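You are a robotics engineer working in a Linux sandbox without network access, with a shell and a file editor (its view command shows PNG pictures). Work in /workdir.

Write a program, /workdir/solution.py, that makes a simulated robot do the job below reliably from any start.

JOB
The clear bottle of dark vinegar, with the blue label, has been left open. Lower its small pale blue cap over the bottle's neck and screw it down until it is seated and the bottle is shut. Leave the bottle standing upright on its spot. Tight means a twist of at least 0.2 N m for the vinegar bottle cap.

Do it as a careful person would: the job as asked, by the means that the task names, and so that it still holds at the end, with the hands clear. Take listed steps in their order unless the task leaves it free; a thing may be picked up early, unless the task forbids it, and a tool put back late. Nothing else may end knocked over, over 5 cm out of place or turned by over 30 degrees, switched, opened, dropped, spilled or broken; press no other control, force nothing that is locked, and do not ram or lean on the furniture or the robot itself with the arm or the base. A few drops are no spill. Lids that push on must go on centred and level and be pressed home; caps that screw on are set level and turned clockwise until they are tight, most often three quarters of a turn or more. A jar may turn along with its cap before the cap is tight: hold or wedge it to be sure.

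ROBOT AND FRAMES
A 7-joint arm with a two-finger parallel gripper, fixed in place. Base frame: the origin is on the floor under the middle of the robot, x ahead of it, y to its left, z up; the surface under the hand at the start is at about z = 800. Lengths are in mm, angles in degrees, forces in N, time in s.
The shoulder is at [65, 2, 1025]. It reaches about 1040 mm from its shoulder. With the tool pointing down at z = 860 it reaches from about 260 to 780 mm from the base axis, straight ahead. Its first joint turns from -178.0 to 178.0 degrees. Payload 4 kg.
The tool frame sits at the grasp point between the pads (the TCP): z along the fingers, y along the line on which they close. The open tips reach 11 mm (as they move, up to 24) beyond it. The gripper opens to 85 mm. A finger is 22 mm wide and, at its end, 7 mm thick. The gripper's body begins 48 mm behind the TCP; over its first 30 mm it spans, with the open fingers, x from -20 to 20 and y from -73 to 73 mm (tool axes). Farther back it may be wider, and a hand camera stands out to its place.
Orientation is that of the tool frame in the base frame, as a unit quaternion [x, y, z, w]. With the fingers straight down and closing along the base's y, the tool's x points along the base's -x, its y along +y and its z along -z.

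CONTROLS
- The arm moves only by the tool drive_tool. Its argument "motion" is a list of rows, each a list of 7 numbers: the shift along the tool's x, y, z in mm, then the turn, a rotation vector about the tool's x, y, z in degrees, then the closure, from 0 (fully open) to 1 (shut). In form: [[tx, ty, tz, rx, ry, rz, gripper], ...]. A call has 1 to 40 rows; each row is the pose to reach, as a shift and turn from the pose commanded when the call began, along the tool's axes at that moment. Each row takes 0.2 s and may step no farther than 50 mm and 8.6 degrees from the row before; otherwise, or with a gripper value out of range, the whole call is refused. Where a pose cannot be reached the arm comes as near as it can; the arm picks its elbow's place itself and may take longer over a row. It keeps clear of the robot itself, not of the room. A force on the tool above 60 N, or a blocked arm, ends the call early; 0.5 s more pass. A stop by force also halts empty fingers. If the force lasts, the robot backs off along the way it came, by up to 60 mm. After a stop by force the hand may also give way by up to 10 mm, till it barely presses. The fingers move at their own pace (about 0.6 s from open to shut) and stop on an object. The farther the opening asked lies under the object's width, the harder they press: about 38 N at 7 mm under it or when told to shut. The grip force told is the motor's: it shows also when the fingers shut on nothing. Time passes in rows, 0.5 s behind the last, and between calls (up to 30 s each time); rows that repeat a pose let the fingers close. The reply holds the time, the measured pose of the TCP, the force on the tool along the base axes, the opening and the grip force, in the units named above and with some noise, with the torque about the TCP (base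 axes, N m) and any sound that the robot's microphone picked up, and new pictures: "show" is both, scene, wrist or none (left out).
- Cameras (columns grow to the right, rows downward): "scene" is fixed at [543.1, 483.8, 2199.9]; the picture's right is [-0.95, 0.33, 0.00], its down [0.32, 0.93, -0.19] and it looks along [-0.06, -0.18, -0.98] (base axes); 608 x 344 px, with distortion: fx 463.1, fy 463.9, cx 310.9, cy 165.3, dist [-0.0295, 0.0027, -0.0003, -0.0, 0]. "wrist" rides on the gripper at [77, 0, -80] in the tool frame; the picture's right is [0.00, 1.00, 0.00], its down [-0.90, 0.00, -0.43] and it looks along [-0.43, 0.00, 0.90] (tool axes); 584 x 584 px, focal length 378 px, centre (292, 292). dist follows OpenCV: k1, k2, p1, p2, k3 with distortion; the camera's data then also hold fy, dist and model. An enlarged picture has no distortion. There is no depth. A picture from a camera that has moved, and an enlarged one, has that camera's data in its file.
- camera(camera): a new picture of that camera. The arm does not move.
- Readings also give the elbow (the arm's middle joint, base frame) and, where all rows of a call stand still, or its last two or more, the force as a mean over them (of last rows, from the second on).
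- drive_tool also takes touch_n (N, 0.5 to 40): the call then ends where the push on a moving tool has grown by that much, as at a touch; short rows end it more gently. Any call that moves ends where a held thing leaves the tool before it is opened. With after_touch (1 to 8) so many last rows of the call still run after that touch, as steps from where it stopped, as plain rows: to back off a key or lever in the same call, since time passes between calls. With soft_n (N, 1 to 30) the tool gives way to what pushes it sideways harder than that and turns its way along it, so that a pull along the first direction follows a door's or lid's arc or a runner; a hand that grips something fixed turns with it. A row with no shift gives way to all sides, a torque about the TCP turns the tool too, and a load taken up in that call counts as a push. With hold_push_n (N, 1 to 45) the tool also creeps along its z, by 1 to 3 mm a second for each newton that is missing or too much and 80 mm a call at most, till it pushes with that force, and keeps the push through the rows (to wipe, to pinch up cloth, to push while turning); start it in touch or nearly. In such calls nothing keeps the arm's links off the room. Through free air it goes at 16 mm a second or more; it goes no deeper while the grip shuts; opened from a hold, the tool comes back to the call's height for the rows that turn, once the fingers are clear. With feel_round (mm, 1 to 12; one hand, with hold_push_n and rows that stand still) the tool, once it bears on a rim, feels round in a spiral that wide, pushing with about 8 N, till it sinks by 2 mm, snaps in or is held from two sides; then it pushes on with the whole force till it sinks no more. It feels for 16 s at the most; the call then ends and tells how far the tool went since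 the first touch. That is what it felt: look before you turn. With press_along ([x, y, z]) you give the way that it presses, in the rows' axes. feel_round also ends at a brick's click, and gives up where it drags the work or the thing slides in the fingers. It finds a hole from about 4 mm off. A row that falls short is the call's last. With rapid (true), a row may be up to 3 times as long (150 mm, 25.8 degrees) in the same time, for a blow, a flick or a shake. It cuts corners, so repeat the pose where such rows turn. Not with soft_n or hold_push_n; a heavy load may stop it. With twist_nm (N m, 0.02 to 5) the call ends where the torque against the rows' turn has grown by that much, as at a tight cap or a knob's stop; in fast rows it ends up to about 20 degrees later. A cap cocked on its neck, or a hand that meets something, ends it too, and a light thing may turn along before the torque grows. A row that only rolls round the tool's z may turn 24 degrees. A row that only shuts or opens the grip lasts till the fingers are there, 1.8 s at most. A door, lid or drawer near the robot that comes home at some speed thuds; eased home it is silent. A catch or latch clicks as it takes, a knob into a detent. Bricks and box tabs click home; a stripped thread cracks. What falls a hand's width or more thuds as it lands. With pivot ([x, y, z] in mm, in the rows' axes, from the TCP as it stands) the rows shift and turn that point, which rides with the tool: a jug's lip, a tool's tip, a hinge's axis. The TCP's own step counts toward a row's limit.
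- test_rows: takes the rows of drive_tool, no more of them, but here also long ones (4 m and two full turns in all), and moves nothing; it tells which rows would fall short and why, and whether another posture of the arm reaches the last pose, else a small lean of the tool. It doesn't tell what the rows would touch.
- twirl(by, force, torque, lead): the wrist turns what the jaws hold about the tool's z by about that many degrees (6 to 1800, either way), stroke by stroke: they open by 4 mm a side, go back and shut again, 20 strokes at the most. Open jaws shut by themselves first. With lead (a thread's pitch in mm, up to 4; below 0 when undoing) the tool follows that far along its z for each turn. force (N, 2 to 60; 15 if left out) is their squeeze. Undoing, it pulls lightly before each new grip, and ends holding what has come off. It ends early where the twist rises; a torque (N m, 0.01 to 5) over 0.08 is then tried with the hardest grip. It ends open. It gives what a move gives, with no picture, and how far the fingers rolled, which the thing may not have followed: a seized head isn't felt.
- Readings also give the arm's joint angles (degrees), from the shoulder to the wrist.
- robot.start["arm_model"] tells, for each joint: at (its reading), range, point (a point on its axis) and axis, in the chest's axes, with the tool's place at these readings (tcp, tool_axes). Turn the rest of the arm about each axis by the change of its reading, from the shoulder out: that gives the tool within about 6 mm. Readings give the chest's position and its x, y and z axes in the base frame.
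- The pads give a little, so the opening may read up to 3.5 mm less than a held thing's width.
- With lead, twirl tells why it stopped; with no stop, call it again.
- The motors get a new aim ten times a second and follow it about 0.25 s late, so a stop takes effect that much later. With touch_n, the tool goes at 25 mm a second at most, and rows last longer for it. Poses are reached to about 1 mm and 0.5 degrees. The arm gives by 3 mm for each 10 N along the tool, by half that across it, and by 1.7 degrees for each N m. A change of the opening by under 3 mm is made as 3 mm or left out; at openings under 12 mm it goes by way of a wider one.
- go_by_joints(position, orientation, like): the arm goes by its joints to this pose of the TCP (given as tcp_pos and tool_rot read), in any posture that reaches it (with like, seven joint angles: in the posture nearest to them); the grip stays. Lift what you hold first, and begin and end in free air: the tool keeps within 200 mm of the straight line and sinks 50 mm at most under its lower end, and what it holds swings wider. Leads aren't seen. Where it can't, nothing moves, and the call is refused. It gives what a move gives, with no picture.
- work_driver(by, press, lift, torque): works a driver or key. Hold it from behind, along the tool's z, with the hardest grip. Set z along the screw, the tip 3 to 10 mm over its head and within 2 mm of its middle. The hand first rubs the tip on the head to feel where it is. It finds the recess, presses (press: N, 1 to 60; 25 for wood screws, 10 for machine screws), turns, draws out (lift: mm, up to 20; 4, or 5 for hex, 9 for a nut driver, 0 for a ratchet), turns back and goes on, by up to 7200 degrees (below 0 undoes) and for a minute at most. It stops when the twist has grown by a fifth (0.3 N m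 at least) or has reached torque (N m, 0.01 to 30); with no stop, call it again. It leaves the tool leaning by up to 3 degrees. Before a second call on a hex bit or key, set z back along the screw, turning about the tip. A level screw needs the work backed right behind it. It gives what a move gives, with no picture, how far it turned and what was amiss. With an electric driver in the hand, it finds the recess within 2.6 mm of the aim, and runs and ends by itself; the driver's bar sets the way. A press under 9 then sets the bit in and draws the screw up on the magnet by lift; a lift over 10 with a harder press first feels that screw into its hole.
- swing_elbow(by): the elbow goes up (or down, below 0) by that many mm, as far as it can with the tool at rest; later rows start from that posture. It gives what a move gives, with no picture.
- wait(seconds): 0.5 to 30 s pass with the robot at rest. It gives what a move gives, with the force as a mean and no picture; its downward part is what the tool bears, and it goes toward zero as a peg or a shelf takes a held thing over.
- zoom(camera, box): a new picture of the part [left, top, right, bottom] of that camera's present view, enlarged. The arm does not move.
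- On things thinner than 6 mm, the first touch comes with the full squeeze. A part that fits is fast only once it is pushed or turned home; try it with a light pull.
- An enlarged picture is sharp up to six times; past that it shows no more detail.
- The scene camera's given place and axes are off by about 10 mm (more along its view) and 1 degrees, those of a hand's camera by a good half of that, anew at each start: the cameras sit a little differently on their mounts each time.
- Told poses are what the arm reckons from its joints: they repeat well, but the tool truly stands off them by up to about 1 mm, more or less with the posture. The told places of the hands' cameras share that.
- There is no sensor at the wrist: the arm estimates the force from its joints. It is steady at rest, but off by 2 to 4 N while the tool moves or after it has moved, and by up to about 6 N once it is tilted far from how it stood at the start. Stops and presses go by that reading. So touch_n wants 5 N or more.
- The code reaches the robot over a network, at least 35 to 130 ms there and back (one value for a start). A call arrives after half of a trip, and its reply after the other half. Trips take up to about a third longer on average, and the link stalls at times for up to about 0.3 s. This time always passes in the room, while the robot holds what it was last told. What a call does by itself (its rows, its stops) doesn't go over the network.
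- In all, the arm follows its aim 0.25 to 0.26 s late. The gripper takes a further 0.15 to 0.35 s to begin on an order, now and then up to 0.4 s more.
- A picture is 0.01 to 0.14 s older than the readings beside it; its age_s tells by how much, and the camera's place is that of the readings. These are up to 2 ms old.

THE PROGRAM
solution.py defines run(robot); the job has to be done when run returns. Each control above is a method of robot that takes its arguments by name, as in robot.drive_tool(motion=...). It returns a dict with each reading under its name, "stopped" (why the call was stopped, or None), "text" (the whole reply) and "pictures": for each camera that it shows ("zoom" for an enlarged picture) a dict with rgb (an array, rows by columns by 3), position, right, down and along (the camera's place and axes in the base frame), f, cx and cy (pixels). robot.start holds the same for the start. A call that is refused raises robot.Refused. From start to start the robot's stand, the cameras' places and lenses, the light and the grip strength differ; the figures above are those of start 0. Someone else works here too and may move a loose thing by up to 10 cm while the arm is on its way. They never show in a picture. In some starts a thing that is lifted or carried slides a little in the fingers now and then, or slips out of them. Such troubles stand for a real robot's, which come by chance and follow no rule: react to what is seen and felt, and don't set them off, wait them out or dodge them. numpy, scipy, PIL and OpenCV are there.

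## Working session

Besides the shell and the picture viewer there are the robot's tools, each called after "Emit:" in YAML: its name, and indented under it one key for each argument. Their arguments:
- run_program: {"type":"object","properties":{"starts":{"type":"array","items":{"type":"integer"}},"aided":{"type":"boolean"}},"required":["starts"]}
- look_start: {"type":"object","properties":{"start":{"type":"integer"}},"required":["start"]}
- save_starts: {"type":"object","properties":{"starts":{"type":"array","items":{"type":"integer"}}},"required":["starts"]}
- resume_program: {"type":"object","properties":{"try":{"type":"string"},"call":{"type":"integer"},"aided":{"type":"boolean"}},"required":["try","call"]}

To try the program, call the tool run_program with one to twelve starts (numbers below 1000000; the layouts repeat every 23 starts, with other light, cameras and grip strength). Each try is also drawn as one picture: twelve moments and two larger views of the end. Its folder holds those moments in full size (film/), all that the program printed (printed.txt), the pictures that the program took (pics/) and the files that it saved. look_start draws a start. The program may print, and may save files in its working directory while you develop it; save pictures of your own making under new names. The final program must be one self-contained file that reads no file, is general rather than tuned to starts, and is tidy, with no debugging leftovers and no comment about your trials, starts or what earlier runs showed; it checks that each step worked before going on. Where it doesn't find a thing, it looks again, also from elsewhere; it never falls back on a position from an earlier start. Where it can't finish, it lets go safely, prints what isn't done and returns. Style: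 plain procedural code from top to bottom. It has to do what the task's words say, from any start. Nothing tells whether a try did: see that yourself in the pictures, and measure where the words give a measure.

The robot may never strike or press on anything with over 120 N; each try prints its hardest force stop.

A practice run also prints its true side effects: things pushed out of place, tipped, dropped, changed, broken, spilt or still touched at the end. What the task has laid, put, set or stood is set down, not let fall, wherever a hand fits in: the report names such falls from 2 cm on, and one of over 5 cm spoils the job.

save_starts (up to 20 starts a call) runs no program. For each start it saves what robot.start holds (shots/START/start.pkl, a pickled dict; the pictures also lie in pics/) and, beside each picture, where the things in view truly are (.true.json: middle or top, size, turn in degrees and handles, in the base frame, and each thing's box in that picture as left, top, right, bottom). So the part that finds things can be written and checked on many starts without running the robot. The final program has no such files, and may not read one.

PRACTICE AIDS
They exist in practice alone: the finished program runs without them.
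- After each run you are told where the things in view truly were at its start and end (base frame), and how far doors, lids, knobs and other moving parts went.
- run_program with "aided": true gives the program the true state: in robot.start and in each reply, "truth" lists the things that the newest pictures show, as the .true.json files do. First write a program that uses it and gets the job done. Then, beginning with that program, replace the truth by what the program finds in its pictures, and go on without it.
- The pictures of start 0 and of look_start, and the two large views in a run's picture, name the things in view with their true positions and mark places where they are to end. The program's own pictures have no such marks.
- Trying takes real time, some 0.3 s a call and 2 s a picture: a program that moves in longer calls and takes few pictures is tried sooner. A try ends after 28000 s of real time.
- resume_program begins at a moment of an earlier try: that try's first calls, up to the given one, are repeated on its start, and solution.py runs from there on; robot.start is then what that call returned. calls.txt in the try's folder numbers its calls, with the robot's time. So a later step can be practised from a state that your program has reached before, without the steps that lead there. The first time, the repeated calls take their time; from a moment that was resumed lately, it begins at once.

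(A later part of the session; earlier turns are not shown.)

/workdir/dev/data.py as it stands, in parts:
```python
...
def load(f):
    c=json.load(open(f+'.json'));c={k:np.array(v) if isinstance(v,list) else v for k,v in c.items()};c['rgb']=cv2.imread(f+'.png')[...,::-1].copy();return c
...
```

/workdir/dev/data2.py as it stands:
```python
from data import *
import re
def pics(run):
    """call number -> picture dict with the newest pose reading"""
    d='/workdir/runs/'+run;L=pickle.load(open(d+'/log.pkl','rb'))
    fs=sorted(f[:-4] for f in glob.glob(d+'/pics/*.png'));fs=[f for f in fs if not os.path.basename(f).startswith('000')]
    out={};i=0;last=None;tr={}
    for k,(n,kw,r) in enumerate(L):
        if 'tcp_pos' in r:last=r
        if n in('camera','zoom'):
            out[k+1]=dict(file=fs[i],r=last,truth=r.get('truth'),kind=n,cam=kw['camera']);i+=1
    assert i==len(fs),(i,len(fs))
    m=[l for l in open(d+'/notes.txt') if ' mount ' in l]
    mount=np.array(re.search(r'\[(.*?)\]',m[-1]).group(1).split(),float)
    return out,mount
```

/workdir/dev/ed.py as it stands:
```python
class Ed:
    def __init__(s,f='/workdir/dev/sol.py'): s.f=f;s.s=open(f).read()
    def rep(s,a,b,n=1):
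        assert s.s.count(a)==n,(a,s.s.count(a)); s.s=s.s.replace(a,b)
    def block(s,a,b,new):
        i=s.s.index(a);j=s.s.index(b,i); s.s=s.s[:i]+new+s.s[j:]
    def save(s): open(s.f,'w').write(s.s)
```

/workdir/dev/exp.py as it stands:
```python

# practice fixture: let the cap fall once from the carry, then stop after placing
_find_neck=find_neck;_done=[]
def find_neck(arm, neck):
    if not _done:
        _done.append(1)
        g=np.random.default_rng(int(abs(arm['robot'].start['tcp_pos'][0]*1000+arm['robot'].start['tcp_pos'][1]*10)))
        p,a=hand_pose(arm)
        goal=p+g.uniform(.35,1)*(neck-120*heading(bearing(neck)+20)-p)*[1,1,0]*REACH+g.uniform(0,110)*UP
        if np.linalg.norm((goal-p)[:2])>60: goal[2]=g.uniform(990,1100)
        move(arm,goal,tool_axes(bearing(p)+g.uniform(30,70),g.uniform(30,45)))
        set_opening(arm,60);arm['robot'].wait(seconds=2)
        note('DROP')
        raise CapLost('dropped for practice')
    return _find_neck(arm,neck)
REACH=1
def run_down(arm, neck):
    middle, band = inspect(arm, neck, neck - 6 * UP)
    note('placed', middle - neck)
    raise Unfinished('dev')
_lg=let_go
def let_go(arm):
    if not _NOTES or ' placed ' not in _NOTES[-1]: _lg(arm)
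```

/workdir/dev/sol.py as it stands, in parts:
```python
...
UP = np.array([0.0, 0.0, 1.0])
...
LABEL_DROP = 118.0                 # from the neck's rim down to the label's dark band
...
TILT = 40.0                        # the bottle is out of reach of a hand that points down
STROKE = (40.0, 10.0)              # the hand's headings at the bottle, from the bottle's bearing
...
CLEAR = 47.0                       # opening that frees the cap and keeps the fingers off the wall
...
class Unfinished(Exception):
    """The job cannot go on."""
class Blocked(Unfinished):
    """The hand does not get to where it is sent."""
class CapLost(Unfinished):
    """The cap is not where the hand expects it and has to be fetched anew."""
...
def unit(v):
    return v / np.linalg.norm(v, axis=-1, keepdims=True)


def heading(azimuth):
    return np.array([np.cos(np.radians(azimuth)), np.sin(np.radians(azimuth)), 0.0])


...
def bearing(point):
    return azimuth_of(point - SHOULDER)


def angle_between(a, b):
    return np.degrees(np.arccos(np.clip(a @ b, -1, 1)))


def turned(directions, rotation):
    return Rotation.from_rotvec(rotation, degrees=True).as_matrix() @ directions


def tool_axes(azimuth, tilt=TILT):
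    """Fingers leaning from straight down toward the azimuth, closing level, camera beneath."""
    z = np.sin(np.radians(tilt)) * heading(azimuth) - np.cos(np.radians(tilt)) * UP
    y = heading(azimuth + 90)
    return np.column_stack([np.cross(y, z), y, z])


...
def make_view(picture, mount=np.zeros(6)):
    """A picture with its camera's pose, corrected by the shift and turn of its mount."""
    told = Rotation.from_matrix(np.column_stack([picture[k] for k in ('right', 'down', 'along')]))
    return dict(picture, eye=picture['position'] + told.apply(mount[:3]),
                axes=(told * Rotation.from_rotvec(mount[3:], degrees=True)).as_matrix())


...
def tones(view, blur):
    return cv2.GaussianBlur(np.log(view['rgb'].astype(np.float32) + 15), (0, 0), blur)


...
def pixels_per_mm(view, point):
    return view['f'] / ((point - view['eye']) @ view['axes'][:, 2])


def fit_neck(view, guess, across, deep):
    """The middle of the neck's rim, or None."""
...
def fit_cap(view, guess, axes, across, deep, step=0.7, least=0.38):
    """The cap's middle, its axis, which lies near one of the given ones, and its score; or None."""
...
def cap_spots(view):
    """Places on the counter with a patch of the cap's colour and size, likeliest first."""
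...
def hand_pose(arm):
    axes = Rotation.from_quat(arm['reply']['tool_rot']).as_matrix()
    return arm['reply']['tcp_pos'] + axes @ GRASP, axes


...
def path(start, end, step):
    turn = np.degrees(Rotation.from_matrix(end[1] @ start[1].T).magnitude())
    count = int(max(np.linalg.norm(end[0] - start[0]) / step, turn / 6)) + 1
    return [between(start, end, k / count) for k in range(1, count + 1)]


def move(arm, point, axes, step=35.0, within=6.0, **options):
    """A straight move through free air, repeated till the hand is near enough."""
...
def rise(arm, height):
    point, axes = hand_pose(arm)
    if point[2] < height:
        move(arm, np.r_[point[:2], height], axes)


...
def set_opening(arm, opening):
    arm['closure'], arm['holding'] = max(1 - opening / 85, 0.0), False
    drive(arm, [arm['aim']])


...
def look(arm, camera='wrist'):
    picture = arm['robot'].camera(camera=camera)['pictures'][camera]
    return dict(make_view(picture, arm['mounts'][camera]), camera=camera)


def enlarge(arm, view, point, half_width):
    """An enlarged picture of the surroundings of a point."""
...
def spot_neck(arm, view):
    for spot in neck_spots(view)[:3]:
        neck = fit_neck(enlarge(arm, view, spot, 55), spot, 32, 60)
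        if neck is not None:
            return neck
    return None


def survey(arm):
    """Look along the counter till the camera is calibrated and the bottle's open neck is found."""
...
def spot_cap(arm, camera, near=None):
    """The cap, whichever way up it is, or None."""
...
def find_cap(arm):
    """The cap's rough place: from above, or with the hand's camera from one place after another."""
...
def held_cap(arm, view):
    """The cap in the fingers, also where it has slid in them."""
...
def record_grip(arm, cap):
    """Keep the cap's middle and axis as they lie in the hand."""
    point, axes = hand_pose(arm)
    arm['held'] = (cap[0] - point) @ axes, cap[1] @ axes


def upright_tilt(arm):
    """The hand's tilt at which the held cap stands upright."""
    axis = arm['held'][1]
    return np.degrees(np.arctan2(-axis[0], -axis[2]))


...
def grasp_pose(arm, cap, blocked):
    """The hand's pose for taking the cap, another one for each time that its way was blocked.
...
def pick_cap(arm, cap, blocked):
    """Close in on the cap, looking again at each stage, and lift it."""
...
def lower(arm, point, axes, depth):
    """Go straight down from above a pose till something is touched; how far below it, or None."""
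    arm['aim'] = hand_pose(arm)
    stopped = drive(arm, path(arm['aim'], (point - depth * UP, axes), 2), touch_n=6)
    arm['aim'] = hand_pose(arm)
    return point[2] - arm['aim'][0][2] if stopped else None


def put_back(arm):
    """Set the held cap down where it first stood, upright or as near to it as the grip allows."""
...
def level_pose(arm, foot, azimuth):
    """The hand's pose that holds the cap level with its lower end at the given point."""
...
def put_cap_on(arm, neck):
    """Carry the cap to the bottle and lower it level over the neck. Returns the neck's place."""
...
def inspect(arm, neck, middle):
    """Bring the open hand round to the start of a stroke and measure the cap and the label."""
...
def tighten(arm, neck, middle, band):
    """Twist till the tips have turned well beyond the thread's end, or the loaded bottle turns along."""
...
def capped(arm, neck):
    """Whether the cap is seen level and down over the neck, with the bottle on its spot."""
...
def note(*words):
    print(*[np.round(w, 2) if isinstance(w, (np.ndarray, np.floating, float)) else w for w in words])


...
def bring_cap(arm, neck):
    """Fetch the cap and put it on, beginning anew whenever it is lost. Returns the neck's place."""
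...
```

View /workdir/dev/v.png

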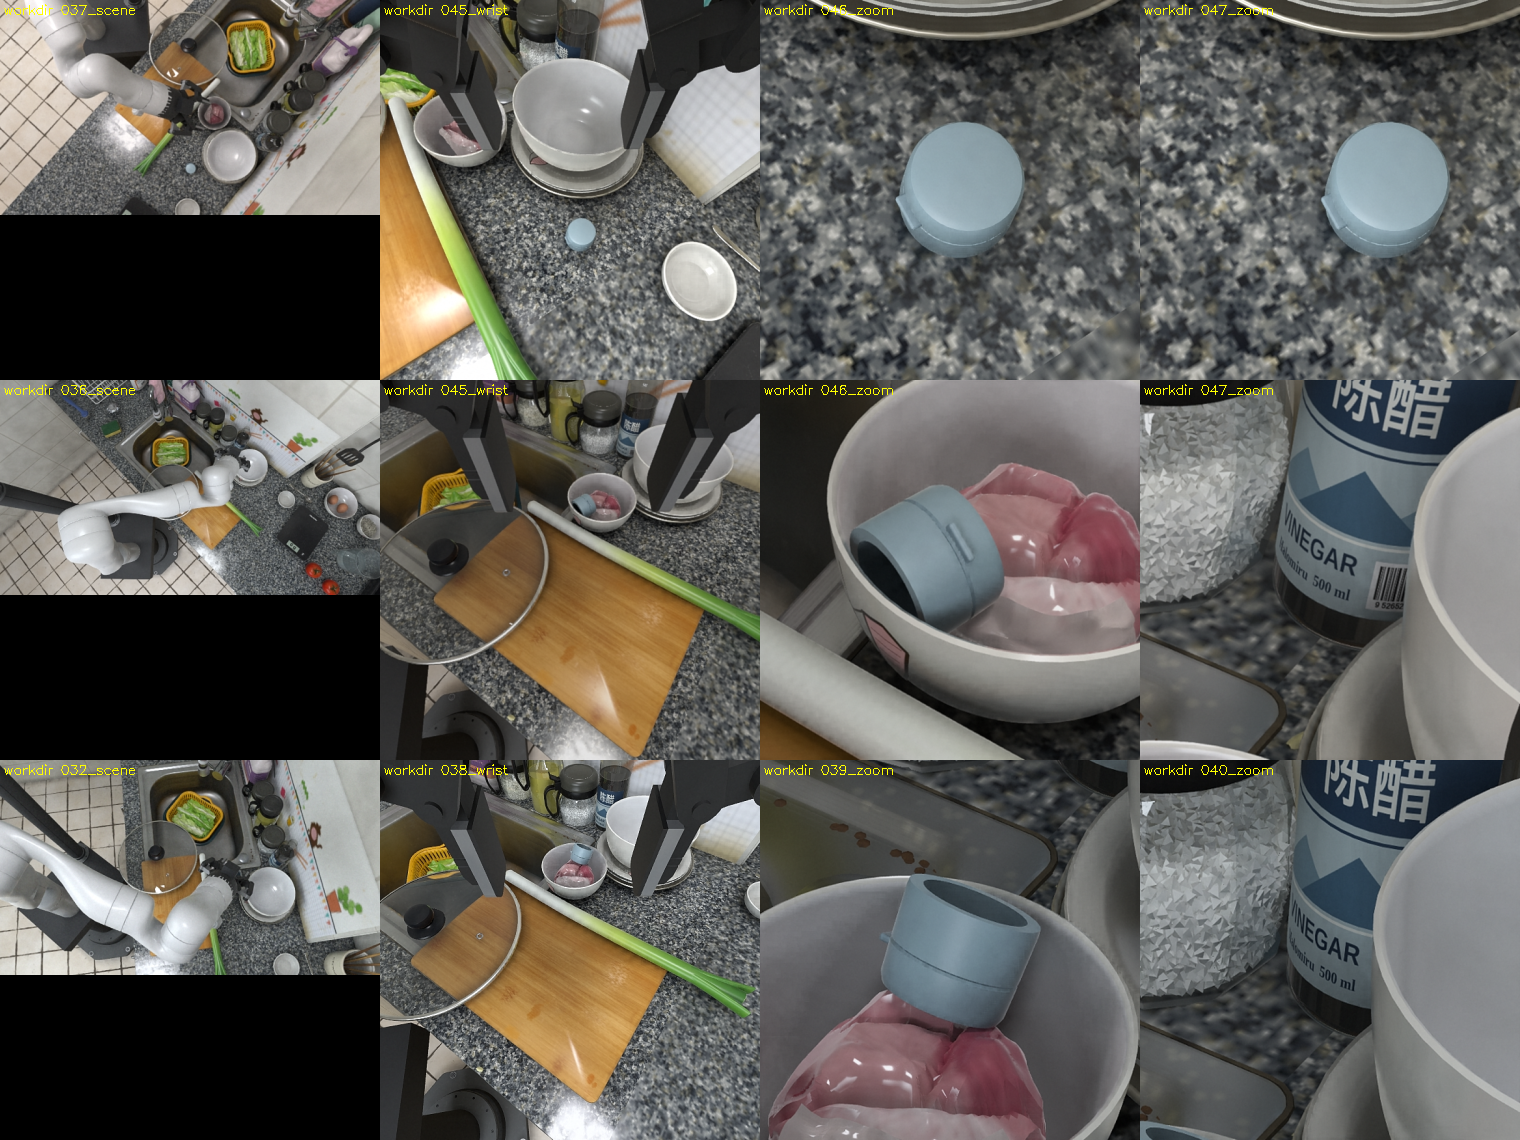

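```bash
cd /workdir && cat > dev/t16.py <<'E'
import sys;sys.path.insert(0,'dev')
from data2 import *
import sol,time;sol.note=lambda *a:None
from sol import *
def med(v,grain):
    image = tones(v, max(0.7, 0.35 * grain))
    dx, dy = cv2.Sobel(image, -1, 1, 0) / 8, cv2.Sobel(image, -1, 0, 1) / 8
    p=(dx*dx+dy*dy).sum(2);return np.round(1e5*3*np.percentile(p,[10,50]),1)
for run,ks in (('028_start7',(4,8,9,12,13,15,16,18,19,31,32,37)),('026_start4',range(3,22)),('027_start56',(78,79,82,100,225))):
    try:P,mount=pics(run)
    except Exception as e: print(e);continue
    for k in ks:
        if k not in P:continue
        p=P[k];v=make_view(load(p['file']));t=[x for x in p['truth'] or [] if x['name']=='vinegar bottle cap']
        if t: g=.5*pixels_per_mm(v,np.array(t[0]['centre']));print(run,k,p['cam'],p['kind'],round(g,1),med(v,g))
E
OMP_NUM_THREADS=1 python3 dev/t16.py
```

```text
028_start7 4 wrist zoom 6.6 [ 0.8 10.2]
028_start7 12 wrist zoom 2.7 [ 4.2 33.4]
028_start7 15 wrist camera 0.6 [ 16.4 469.9]
028_start7 16 wrist zoom 2.7 [ 4.2 32.1]
028_start7 18 wrist camera 1.1 [ 16.1 189.8]
028_start7 19 wrist zoom 4.1 [ 2.6 20. ]
028_start7 31 scene zoom 1.3 [  23.2 1814.3]
028_start7 32 scene zoom 1.3 [  7.8 169.1]
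028_start7 37 wrist zoom 2.5 [  33.9 1336.8]
026_start4 3 wrist camera 0.9 [  5.2 248.5]
026_start4 4 wrist zoom 6.5 [ 0.9 11.2]
026_start4 5 scene camera 0.2 [  15.9 1589.3]
026_start4 6 scene zoom 0.9 [ 26.  210.2]
026_start4 10 wrist camera 0.7 [ 15.9 399.5]
026_start4 11 wrist zoom 2.7 [ 5. 35.]
026_start4 13 wrist camera 1.1 [ 17.3 200.7]
026_start4 14 wrist zoom 4.1 [ 2.8 21.8]
026_start4 16 wrist camera 1.6 [ 9.9 67.6]
026_start4 17 wrist zoom 4.1 [ 5.4 37.1]
026_start4 20 wrist camera 1.6 [ 17.9 157.8]
list index out of range
```

```bash
cd /workdir && python3 - <<'E'
import sys;sys.path.insert(0,'/workdir/dev')
from ed import Ed
e=Ed()
e.rep("max(3 * np.median(xx + yy), 1e-5)","np.clip(3 * np.median(xx + yy), 1e-5, 1.5e-3)")
e.save()
E
cat > dev/t17.py <<'E'
import sys;sys.path.insert(0,'dev')
from data2 import *
import sol,time;sol.note=lambda *a:None
from sol import *
import re
for run,k0,k1 in (('028_start7',3,46),('028_start6',25,42),('025_start4',28,46)):
    P,mount=pics(run)
    for l in open('runs/'+run+'/notes.txt'):
        m=re.match(r'(\d+) cap \[(.*?)\] \[(.*?)\] ([\d.]+)',l)
        if not m or not k0<int(m[1])<k1 or int(m[1]) not in P: continue
        p=P[int(m[1])];v=make_view(load(p['file']),mount if p['cam']=='wrist' else np.zeros(6))
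        c,a=np.array(m[2].split(),float),unit(np.array(m[3].split(),float))
        if float(m[4])<.4: continue
        r=fit_cap(v,c,[a],2,2,.7,0);t=[x for x in p['truth'] or [] if x['name']=='vinegar bottle cap']
        print(run[4:],m[1],p['cam'][0],int(np.linalg.norm((c-t[0]['centre'])[:2])) if t else '-',m[4],round(r[2],2),end=' | ')
    print()
E
OMP_NUM_THREADS=1 python3 dev/t17.py
```

```text
start7 6 s 31 0.66 0.67 | start7 6 s 51 0.74 0.73 | start7 7 s 428 0.43 0.41 | start7 12 w 1 0.85 0.84 | start7 16 w 1 0.86 0.86 | start7 19 w 0 0.83 0.83 | start7 22 w 0 0.77 0.76 | start7 25 w 0 0.74 0.73 | start7 31 s 26 0.6 0.79 | start7 31 s 18 0.62 0.79 | start7 32 s 285 0.41 0.43 | start7 37 w 2 0.44 0.67 | start7 37 w 2 0.44 0.67 | start7 38 w 2 0.42 0.66 | start7 42 s 285 0.42 0.42 | 
start6 29 s 277 0.43 0.45 | start6 30 s 436 0.49 0.49 | start6 31 s 456 0.52 0.52 | start6 35 w 62 0.51 0.5 | start6 37 w 316 0.52 0.51 | start6 39 s 25 0.44 0.44 | start6 39 s 39 0.71 0.74 | start6 40 s 261 0.4 0.43 | start6 41 s 432 0.48 0.46 | Traceback (most recent call last):
  File "/workdir/dev/t17.py", line 15, in <module>
    print(run[4:],m[1],p['cam'][0],int(np.linalg.norm((c-t[0]['centre'])[:2])) if t else '-',m[4],round(r[2],2),end=' | ')
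                                                                                                        ~^^^
TypeError: 'NoneType' object is not subscriptable
```

```bash
cd /workdir && python3 - <<'E'
import pickle,glob,numpy as np
o=[]
for d in glob.glob('runs/02[3678]_*'):
    L=pickle.load(open(d+'/log.pkl','rb'))
    for (n,kw,r),(m,kp,rp) in zip(L[1:],L):
        if n=='drive_tool' and len(kw['motion'])==1 and kw['motion'][0][6]==1: o.append(r['opening'])
print(np.histogram(o,np.arange(32,42,.5)))
E
python3 - <<'E'
import sys;sys.path.insert(0,'/workdir/dev')
from ed import Ed
e=Ed()
e.block("def spot_cap","def find_cap",'''def spot_cap(arm, camera, expected=None):
    """The cap, whichever way up it is, or None. The bottle's label, of like colour, is passed over."""
    view = look(arm, camera)
    label = arm['neck'] - (LABEL_DROP + 15) * UP - view['eye']
    spots = [spot for spot in cap_spots(view) if np.linalg.norm(np.cross(unit(spot - view['eye']), label)) > 75]
    likely = [UP, -UP]
    if expected is not None:
        spots = [spot for spot in spots if np.linalg.norm(spot - expected[0]) < 170][:2] + [expected[0]]
        likely += [expected[1], -expected[1]] if abs(expected[1][2]) < 0.98 else []
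    fallen = [turned(UP, lean * heading(way)) for lean in range(15, 180, 15)
              for way in np.arange(0, 360, 14 / np.sin(np.radians(lean)))]
    caps = []
    for spot in spots[:3]:
        close = enlarge(arm, view, spot, 55)
        for axes, across, step in ((likely, 24, 1.4), (fallen, 12, 2.0)):
            caps.append(fit_cap(close, spot, axes, across, 50, step, least=0.58))
            if caps[-1] is not None and caps[-1][2] > 0.76:
                return caps[-1]
    return max(filter(None, caps), key=lambda cap: cap[2], default=None)


''')
e.rep("seen = spot_cap(arm, 'wrist', cap[0])","seen = spot_cap(arm, 'wrist', cap)")
e.rep("[cap[1], -cap[1]], 10, 10)","[cap[1], -cap[1]], 10, 10, least=0.5)")
e.rep('''    for _ in range(10):
        point, axes = grasp_pose(arm, cap, blocked)
''','''    for _ in range(8):
        if np.linalg.norm((cap[0] - arm['neck'])[:2]) < 125 or np.linalg.norm(cap[0][:2]) > 800:
            raise Unfinished('the cap lies out of safe reach')
        point, axes = grasp_pose(arm, cap, blocked)
''')
e.rep("raise CapLost('the cap does not keep still')","raise Blocked('the cap cannot be made out from this side')")
e.rep('''    record_grip(arm, seen)
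    arm['holding'] = True
''','''    record_grip(arm, seen)
    if abs(arm['reply']['opening'] - (26 if abs(arm['held'][1][1]) > 0.7 else 35)) > 3.5:
        raise Blocked('the fingers have caught something besides the cap')
    arm['holding'] = True
''')
e.save()
E
grep -n "neck" dev/sol.py | sed -n '1,200p' | awk -F: '$1>430' | cut -c1-130
```

```text
(array([ 0,  0,  0,  0,  9, 52, 26, 41, 23,  0,  0,  0,  0,  0,  0,  0,  1,
        0,  0]), array([32. , 32.5, 33. , 33.5, 34. , 34.5, 35. , 35.5, 36. , 36.5, 37. ,
       37.5, 38. , 38.5, 39. , 39.5, 40. , 40.5, 41. , 41.5]))
447:def spot_neck(arm, view):
448:    for spot in neck_spots(view)[:3]:
449:        neck = fit_neck(enlarge(arm, view, spot, 55), spot, 32, 60)
450:        if neck is not None:
451:            return neck
456:    """Look along the counter till the camera is calibrated and the bottle's open neck is found."""
457:    calibrated, neck = False, None
470:        if neck is None:
471:            neck = spot_neck(arm, dict(make_view(view, arm['mounts']['wrist']), camera='wrist'))
472:        if calibrated and neck is not None:
473:            return neck
480:    label = arm['neck'] - (LABEL_DROP + 15) * UP - view['eye']
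564:        if np.linalg.norm((cap[0] - arm['neck'])[:2]) < 125 or np.linalg.norm(cap[0][:2]) > 800:
621:def find_neck(arm, neck):
622:    """Look at the neck past the held cap, from one side and then from others."""
624:        azimuth = bearing(neck) + side
625:        rise(arm, neck[2] + 50)
626:        move(arm, neck - back * heading(azimuth) + height * UP, tool_axes(azimuth))
628:        seen = fit_neck(enlarge(arm, view, neck, 40), neck, 15, 25)
629:        seen = spot_neck(arm, view) if seen is None else seen
644:def put_cap_on(arm, neck):
645:    """Carry the cap to the bottle and lower it level over the neck. Returns the neck's place."""
646:    neck, view = find_neck(arm, neck)
648:        azimuth = bearing(neck) + STROKE[0] - 5
650:        move(arm, *level_pose(arm, neck + 20 * UP, azimuth), step=25)
651:        close = enlarge(arm, look(arm), neck + 14 * UP, 42)
652:        seen = fit_neck(close, neck, 9, 10)
654:            neck, view = find_neck(arm, neck)
656:        neck = seen
659:        point, axes = level_pose(arm, neck + nudge, azimuth)
665:            return neck
668:    raise Unfinished('the cap does not go over the neck')
680:def inspect(arm, neck, middle):
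683:        move(arm, middle + height * UP, tool_axes(bearing(neck) + STROKE[0]), within=2)
687:            return cap[0], label_band(view, np.r_[cap[0][:2], neck[2]])
688:    raise Unfinished('the cap does not sit level on the neck')
704:def run_down(arm, neck):
709:    first, last = bearing(neck) + np.array(STROKE)
710:    middle, band = inspect(arm, neck, neck - 6 * UP)
711:    note('placed', middle - neck)
716:        middle, now = inspect(arm, neck, middle)
718:        note('after', middle - neck, turn)
722:        middle = inspect(arm, neck, middle)[0]
727:        middle, band = inspect(arm, neck, middle)
763:def tighten(arm, neck, middle, band):
765:    first = bearing(neck) + STROKE[0]
771:        middle, now = inspect(arm, neck, middle)
772:        note('tight', middle - neck, label_turn(band, now), twists)
785:def capped(arm, neck):
786:    """Whether the cap is seen level and down over the neck, with the bottle on its spot."""
787:    seat = neck - 7 * UP
792:            return np.linalg.norm(cap[0] - seat) < 20 and cap[0][2] < neck[2] + 2 and angle_between(cap[1], UP) < 6
811:def bring_cap(arm, neck):
812:    """Fetch the cap and put it on, beginning anew whenever it is lost. Returns the neck's place."""
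817:            if np.linalg.norm((cap[0] - neck)[:2]) < 100:
823:                return put_cap_on(arm, neck)
829:            if np.linalg.norm((hand_pose(arm)[0] - neck)[:2]) < 30 and capped(arm, neck):
830:                move(arm, neck + 40 * UP, tool_axes(bearing(neck) + STROKE[0]), step=15)
831:                return neck
841:        neck = bring_cap(arm, survey(arm))
843:        middle, band = run_down(arm, neck)
845:        tighten(arm, neck, middle, band)
848:        if not capped(arm, neck):
```

```bash
cd /workdir && python3 - <<'E'
import sys;sys.path.insert(0,'/workdir/dev')
from ed import Ed
e=Ed()
e.block("def find_neck","def level_pose",'''def find_neck(arm):
    """Look at the neck past the held cap, from one side and then from others. Returns the view."""
    neck = arm['neck']
    for side, back, height in ((20, 120, 120), (35, 150, 160), (5, 200, 200)):
        azimuth = bearing(neck) + side
        rise(arm, neck[2] + 50)
        move(arm, neck - back * heading(azimuth) + height * UP, tool_axes(azimuth))
        view = look(arm)
        seen = fit_neck(enlarge(arm, view, neck, 40), neck, 15, 25)
        seen = spot_neck(arm, view) if seen is None else seen
        if seen is not None:
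            arm['neck'] = seen
            return view
    raise Unfinished('the bottle is no longer in view')


''')
e.block("def put_cap_on","def pressed",'''def put_cap_on(arm):
    """Carry the cap to the bottle and lower it level over the neck; where it lands on the rim, try again."""
    view = find_neck(arm)
    for attempt in range(8):
        azimuth = bearing(arm['neck']) + STROKE[0] - 5
        held_cap(arm, view)
        move(arm, *level_pose(arm, arm['neck'] + 20 * UP, azimuth), step=25)
        close = enlarge(arm, look(arm), arm['neck'] + 14 * UP, 42)
        neck = fit_neck(close, arm['neck'], 9, 10)
        held_cap(arm, close)
        if neck is None:
            view = find_neck(arm)
            continue
        arm['neck'] = neck
        nudge = 1.1 * heading(azimuth + 90 * attempt) if 1 < attempt < 6 else 0
        point, axes = level_pose(arm, neck + nudge, azimuth)
        move(arm, point + 3 * UP, axes, step=10, within=0.45)
        depth = lower(arm, point, axes, 36)
        note('depth', depth, 'az', azimuth)
        if depth is not None and depth > 15:
            set_opening(arm, CLEAR)
            return
        move(arm, point + 20 * UP, axes, step=10)
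        view = look(arm)
    raise Unfinished('the cap does not go over the neck')


''')
e.rep('''def inspect(arm, neck, middle):
    """Bring the open hand round to the start of a stroke and measure the cap and the label."""
''','''def inspect(arm, middle):
    """Bring the open hand round to the start of a stroke and measure the cap and the label."""
    neck = arm['neck']
''')
e.rep("inspect(arm, neck, ","inspect(arm, ",5)
e.rep("def run_down(arm, neck):","def run_down(arm):")
e.rep('''    first, last = bearing(neck) + np.array(STROKE)
    middle, band = inspect(arm, neck - 6 * UP)
    note('placed', middle - neck)''','''    first, last = bearing(arm['neck']) + np.array(STROKE)
    middle, band = inspect(arm, arm['neck'] - 6 * UP)
    note('placed', middle - arm['neck'])''')
e.rep("note('after', middle - neck","note('after', middle - arm['neck']")
e.rep("note('tight', middle - neck","note('tight', middle - arm['neck']")
e.rep("def tighten(arm, neck, middle, band)","def tighten(arm, middle, band)")
e.rep("    first = bearing(neck) + STROKE[0]\n    twists","    first = bearing(arm['neck']) + STROKE[0]\n    twists")
e.block("def capped","def note(",'''def capped(arm):
    """Whether the cap is seen level and down over the neck, with the bottle on its spot."""
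    seat = arm['neck'] - 7 * UP
    for _ in range(2):
        cap = fit_cap(enlarge(arm, look(arm), seat, 45), seat, [UP], 20, 20, 1.3, least=0.5)
        if cap is not None:
            note('final', cap[0] - seat, angle_between(cap[1], UP))
            return np.linalg.norm(cap[0] - seat) < 20 and cap[0][2] < seat[2] + 8 and angle_between(cap[1], UP) < 6
    return False


''')
e.block("def bring_cap","def run(",'''def bring_cap(arm):
    """Fetch the cap and put it on, gripping it anew if it is not held right or gets lost."""
    cap, blocked, troubles = None, 0, 0
    for _ in range(16):
        try:
            pick_cap(arm, cap or find_cap(arm), blocked)
            blocked = 0
            held_cap(arm, look(arm))
            if abs(upright_tilt(arm) - TILT) < 14 and abs(arm['held'][1][1]) < 0.7:
                put_cap_on(arm)
                return
            cap = put_back(arm)
        except (CapLost, Blocked) as trouble:
            cap, blocked, troubles = None, blocked + isinstance(trouble, Blocked), troubles + 1
            if troubles > 6:
                raise
            print(f'Fetching the cap anew: {trouble}.')
            let_go(arm)
            if np.linalg.norm((hand_pose(arm)[0] - arm['neck'])[:2]) < 30 and capped(arm):
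                move(arm, arm['neck'] + 40 * UP, tool_axes(bearing(arm['neck']) + STROKE[0]), step=15)
                return
    raise Unfinished('the cap cannot be gripped the right way up')


''')
e.rep("        neck = bring_cap(arm, survey(arm))\n","        arm['neck'] = survey(arm)\n        bring_cap(arm)\n")
e.rep("run_down(arm, neck)","run_down(arm)")
e.rep("tighten(arm, neck, middle, band)","tighten(arm, middle, band)")
e.rep("capped(arm, neck)","capped(arm)")
e.save()
E
sed -i 's/def find_neck(arm, neck):/def find_neck(arm):\n    neck=arm["neck"]/; s/_find_neck(arm,neck)/_find_neck(arm)/; s/def run_down(arm, neck):/def run_down(arm):\n    neck=arm["neck"]/; s/inspect(arm, neck, neck/inspect(arm, neck/' dev/exp.py
cat dev/sol.py dev/wrap.py > solution.py; python3 -c "import solution"; sed -n '/^def grasp_pose/,/^def find_neck/p' dev/sol.py
```

```text
def grasp_pose(arm, cap, blocked):
    """The hand's pose for taking the cap, another one for each time that its way was blocked.

    A cap that has fallen is taken from above, to be set down on the clear spot where it first
    stood. There the hand leans over, so that it can turn the cap upright by quarter turns.
    """
    middle, axis = cap[:2]
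    source, usual = arm['source'] or (middle, bearing(middle) + 70)
    standing = abs(axis[2]) > 0.93
    azimuth = usual + (0, -50, 50)[blocked % 3] if standing else azimuth_of(axis)
    if np.linalg.norm((middle - source)[:2]) < 45 and (standing or angle_between(axis, heading(usual)) < 30):
        return (middle + GRASP_HEIGHT * (UP if standing else axis),
                tool_axes(azimuth, TILT if axis[2] > 0.93 else TILT - 90))
    lean = np.clip((np.linalg.norm(middle[:2]) - 680) / 4, 0, 30)
    axes = tool_axes(azimuth if standing else azimuth + 90 * (blocked % 2), 0)
    return middle + 3 * UP, turned(axes, lean * heading(bearing(middle) - 90))


def pick_cap(arm, cap, blocked):
    """Close in on the cap, looking again at each stage, and lift it."""
    set_opening(arm, WIDE)
    back = 190
    for _ in range(8):
        if np.linalg.norm((cap[0] - arm['neck'])[:2]) < 125 or np.linalg.norm(cap[0][:2]) > 800:
            raise Unfinished('the cap lies out of safe reach')
        point, axes = grasp_pose(arm, cap, blocked)
        if back == 190:
            hop(arm, point - back * axes[:, 2], axes)
            seen = spot_cap(arm, 'wrist', cap)
        else:
            move(arm, point - back * axes[:, 2], axes, step=12, within=3, touch_n=12)
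            seen = fit_cap(enlarge(arm, look(arm), cap[0], 36), cap[0], [cap[1], -cap[1]], 10, 10, least=0.5)
        if seen is None and back == 190:
            raise CapLost('the cap is no longer where it was seen')
        goal = grasp_pose(arm, seen or cap, blocked)
        if seen is None or np.linalg.norm(goal[0] - point) > 45 or np.trace(goal[1].T @ axes) < 2.85:
            back = 190
        elif back == 0:
            break
        else:
            back = 50 if back == 190 else 0
        cap = seen or cap
    else:
        raise Blocked('the cap cannot be made out from this side')
    if np.linalg.norm(goal[0] - hand_pose(arm)[0]) > 1.2:
        move(arm, *goal, within=1.0)
    grip_cap(arm)
    record_grip(arm, seen)
    if abs(arm['reply']['opening'] - (26 if abs(arm['held'][1][1]) > 0.7 else 35)) > 3.5:
        raise Blocked('the fingers have caught something besides the cap')
    arm['holding'] = True
    arm['source'] = arm['source'] or (seen[0], azimuth_of(axes[:, 1]) - 90)
    note('picked az', azimuth_of(axes[:, 1]) - 90, arm['reply']['gripper_force'], 'tilt', upright_tilt(arm))
    move(arm, goal[0] + 60 * UP, axes, step=20)


def lower(arm, point, axes, depth):
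    """Go straight down from above a pose till something is touched; how far below it, or None."""
    arm['aim'] = hand_pose(arm)
    stopped = drive(arm, path(arm['aim'], (point - depth * UP, axes), 2), touch_n=6)
    arm['aim'] = hand_pose(arm)
    return point[2] - arm['aim'][0][2] if stopped else None


def put_back(arm):
    """Set the held cap down where it first stood, upright or as near to it as the grip allows."""
    middle, azimuth = arm['source']
    offset, axis = arm['held']
    if abs(axis[1]) > 0.7:
        axes = tool_axes(azimuth + 90, 0)
    else:
        axes = tool_axes(azimuth, min((upright_tilt(arm) + 33) % 90 - 33, TILT + 3))
    point = middle - axes @ offset
    hop(arm, point + 60 * UP, axes)
    move(arm, point + 20 * UP, axes, step=15)
    lower(arm, point, axes, 25)
    set_opening(arm, WIDE)
    return middle, axes @ axis


def find_neck(arm):
```

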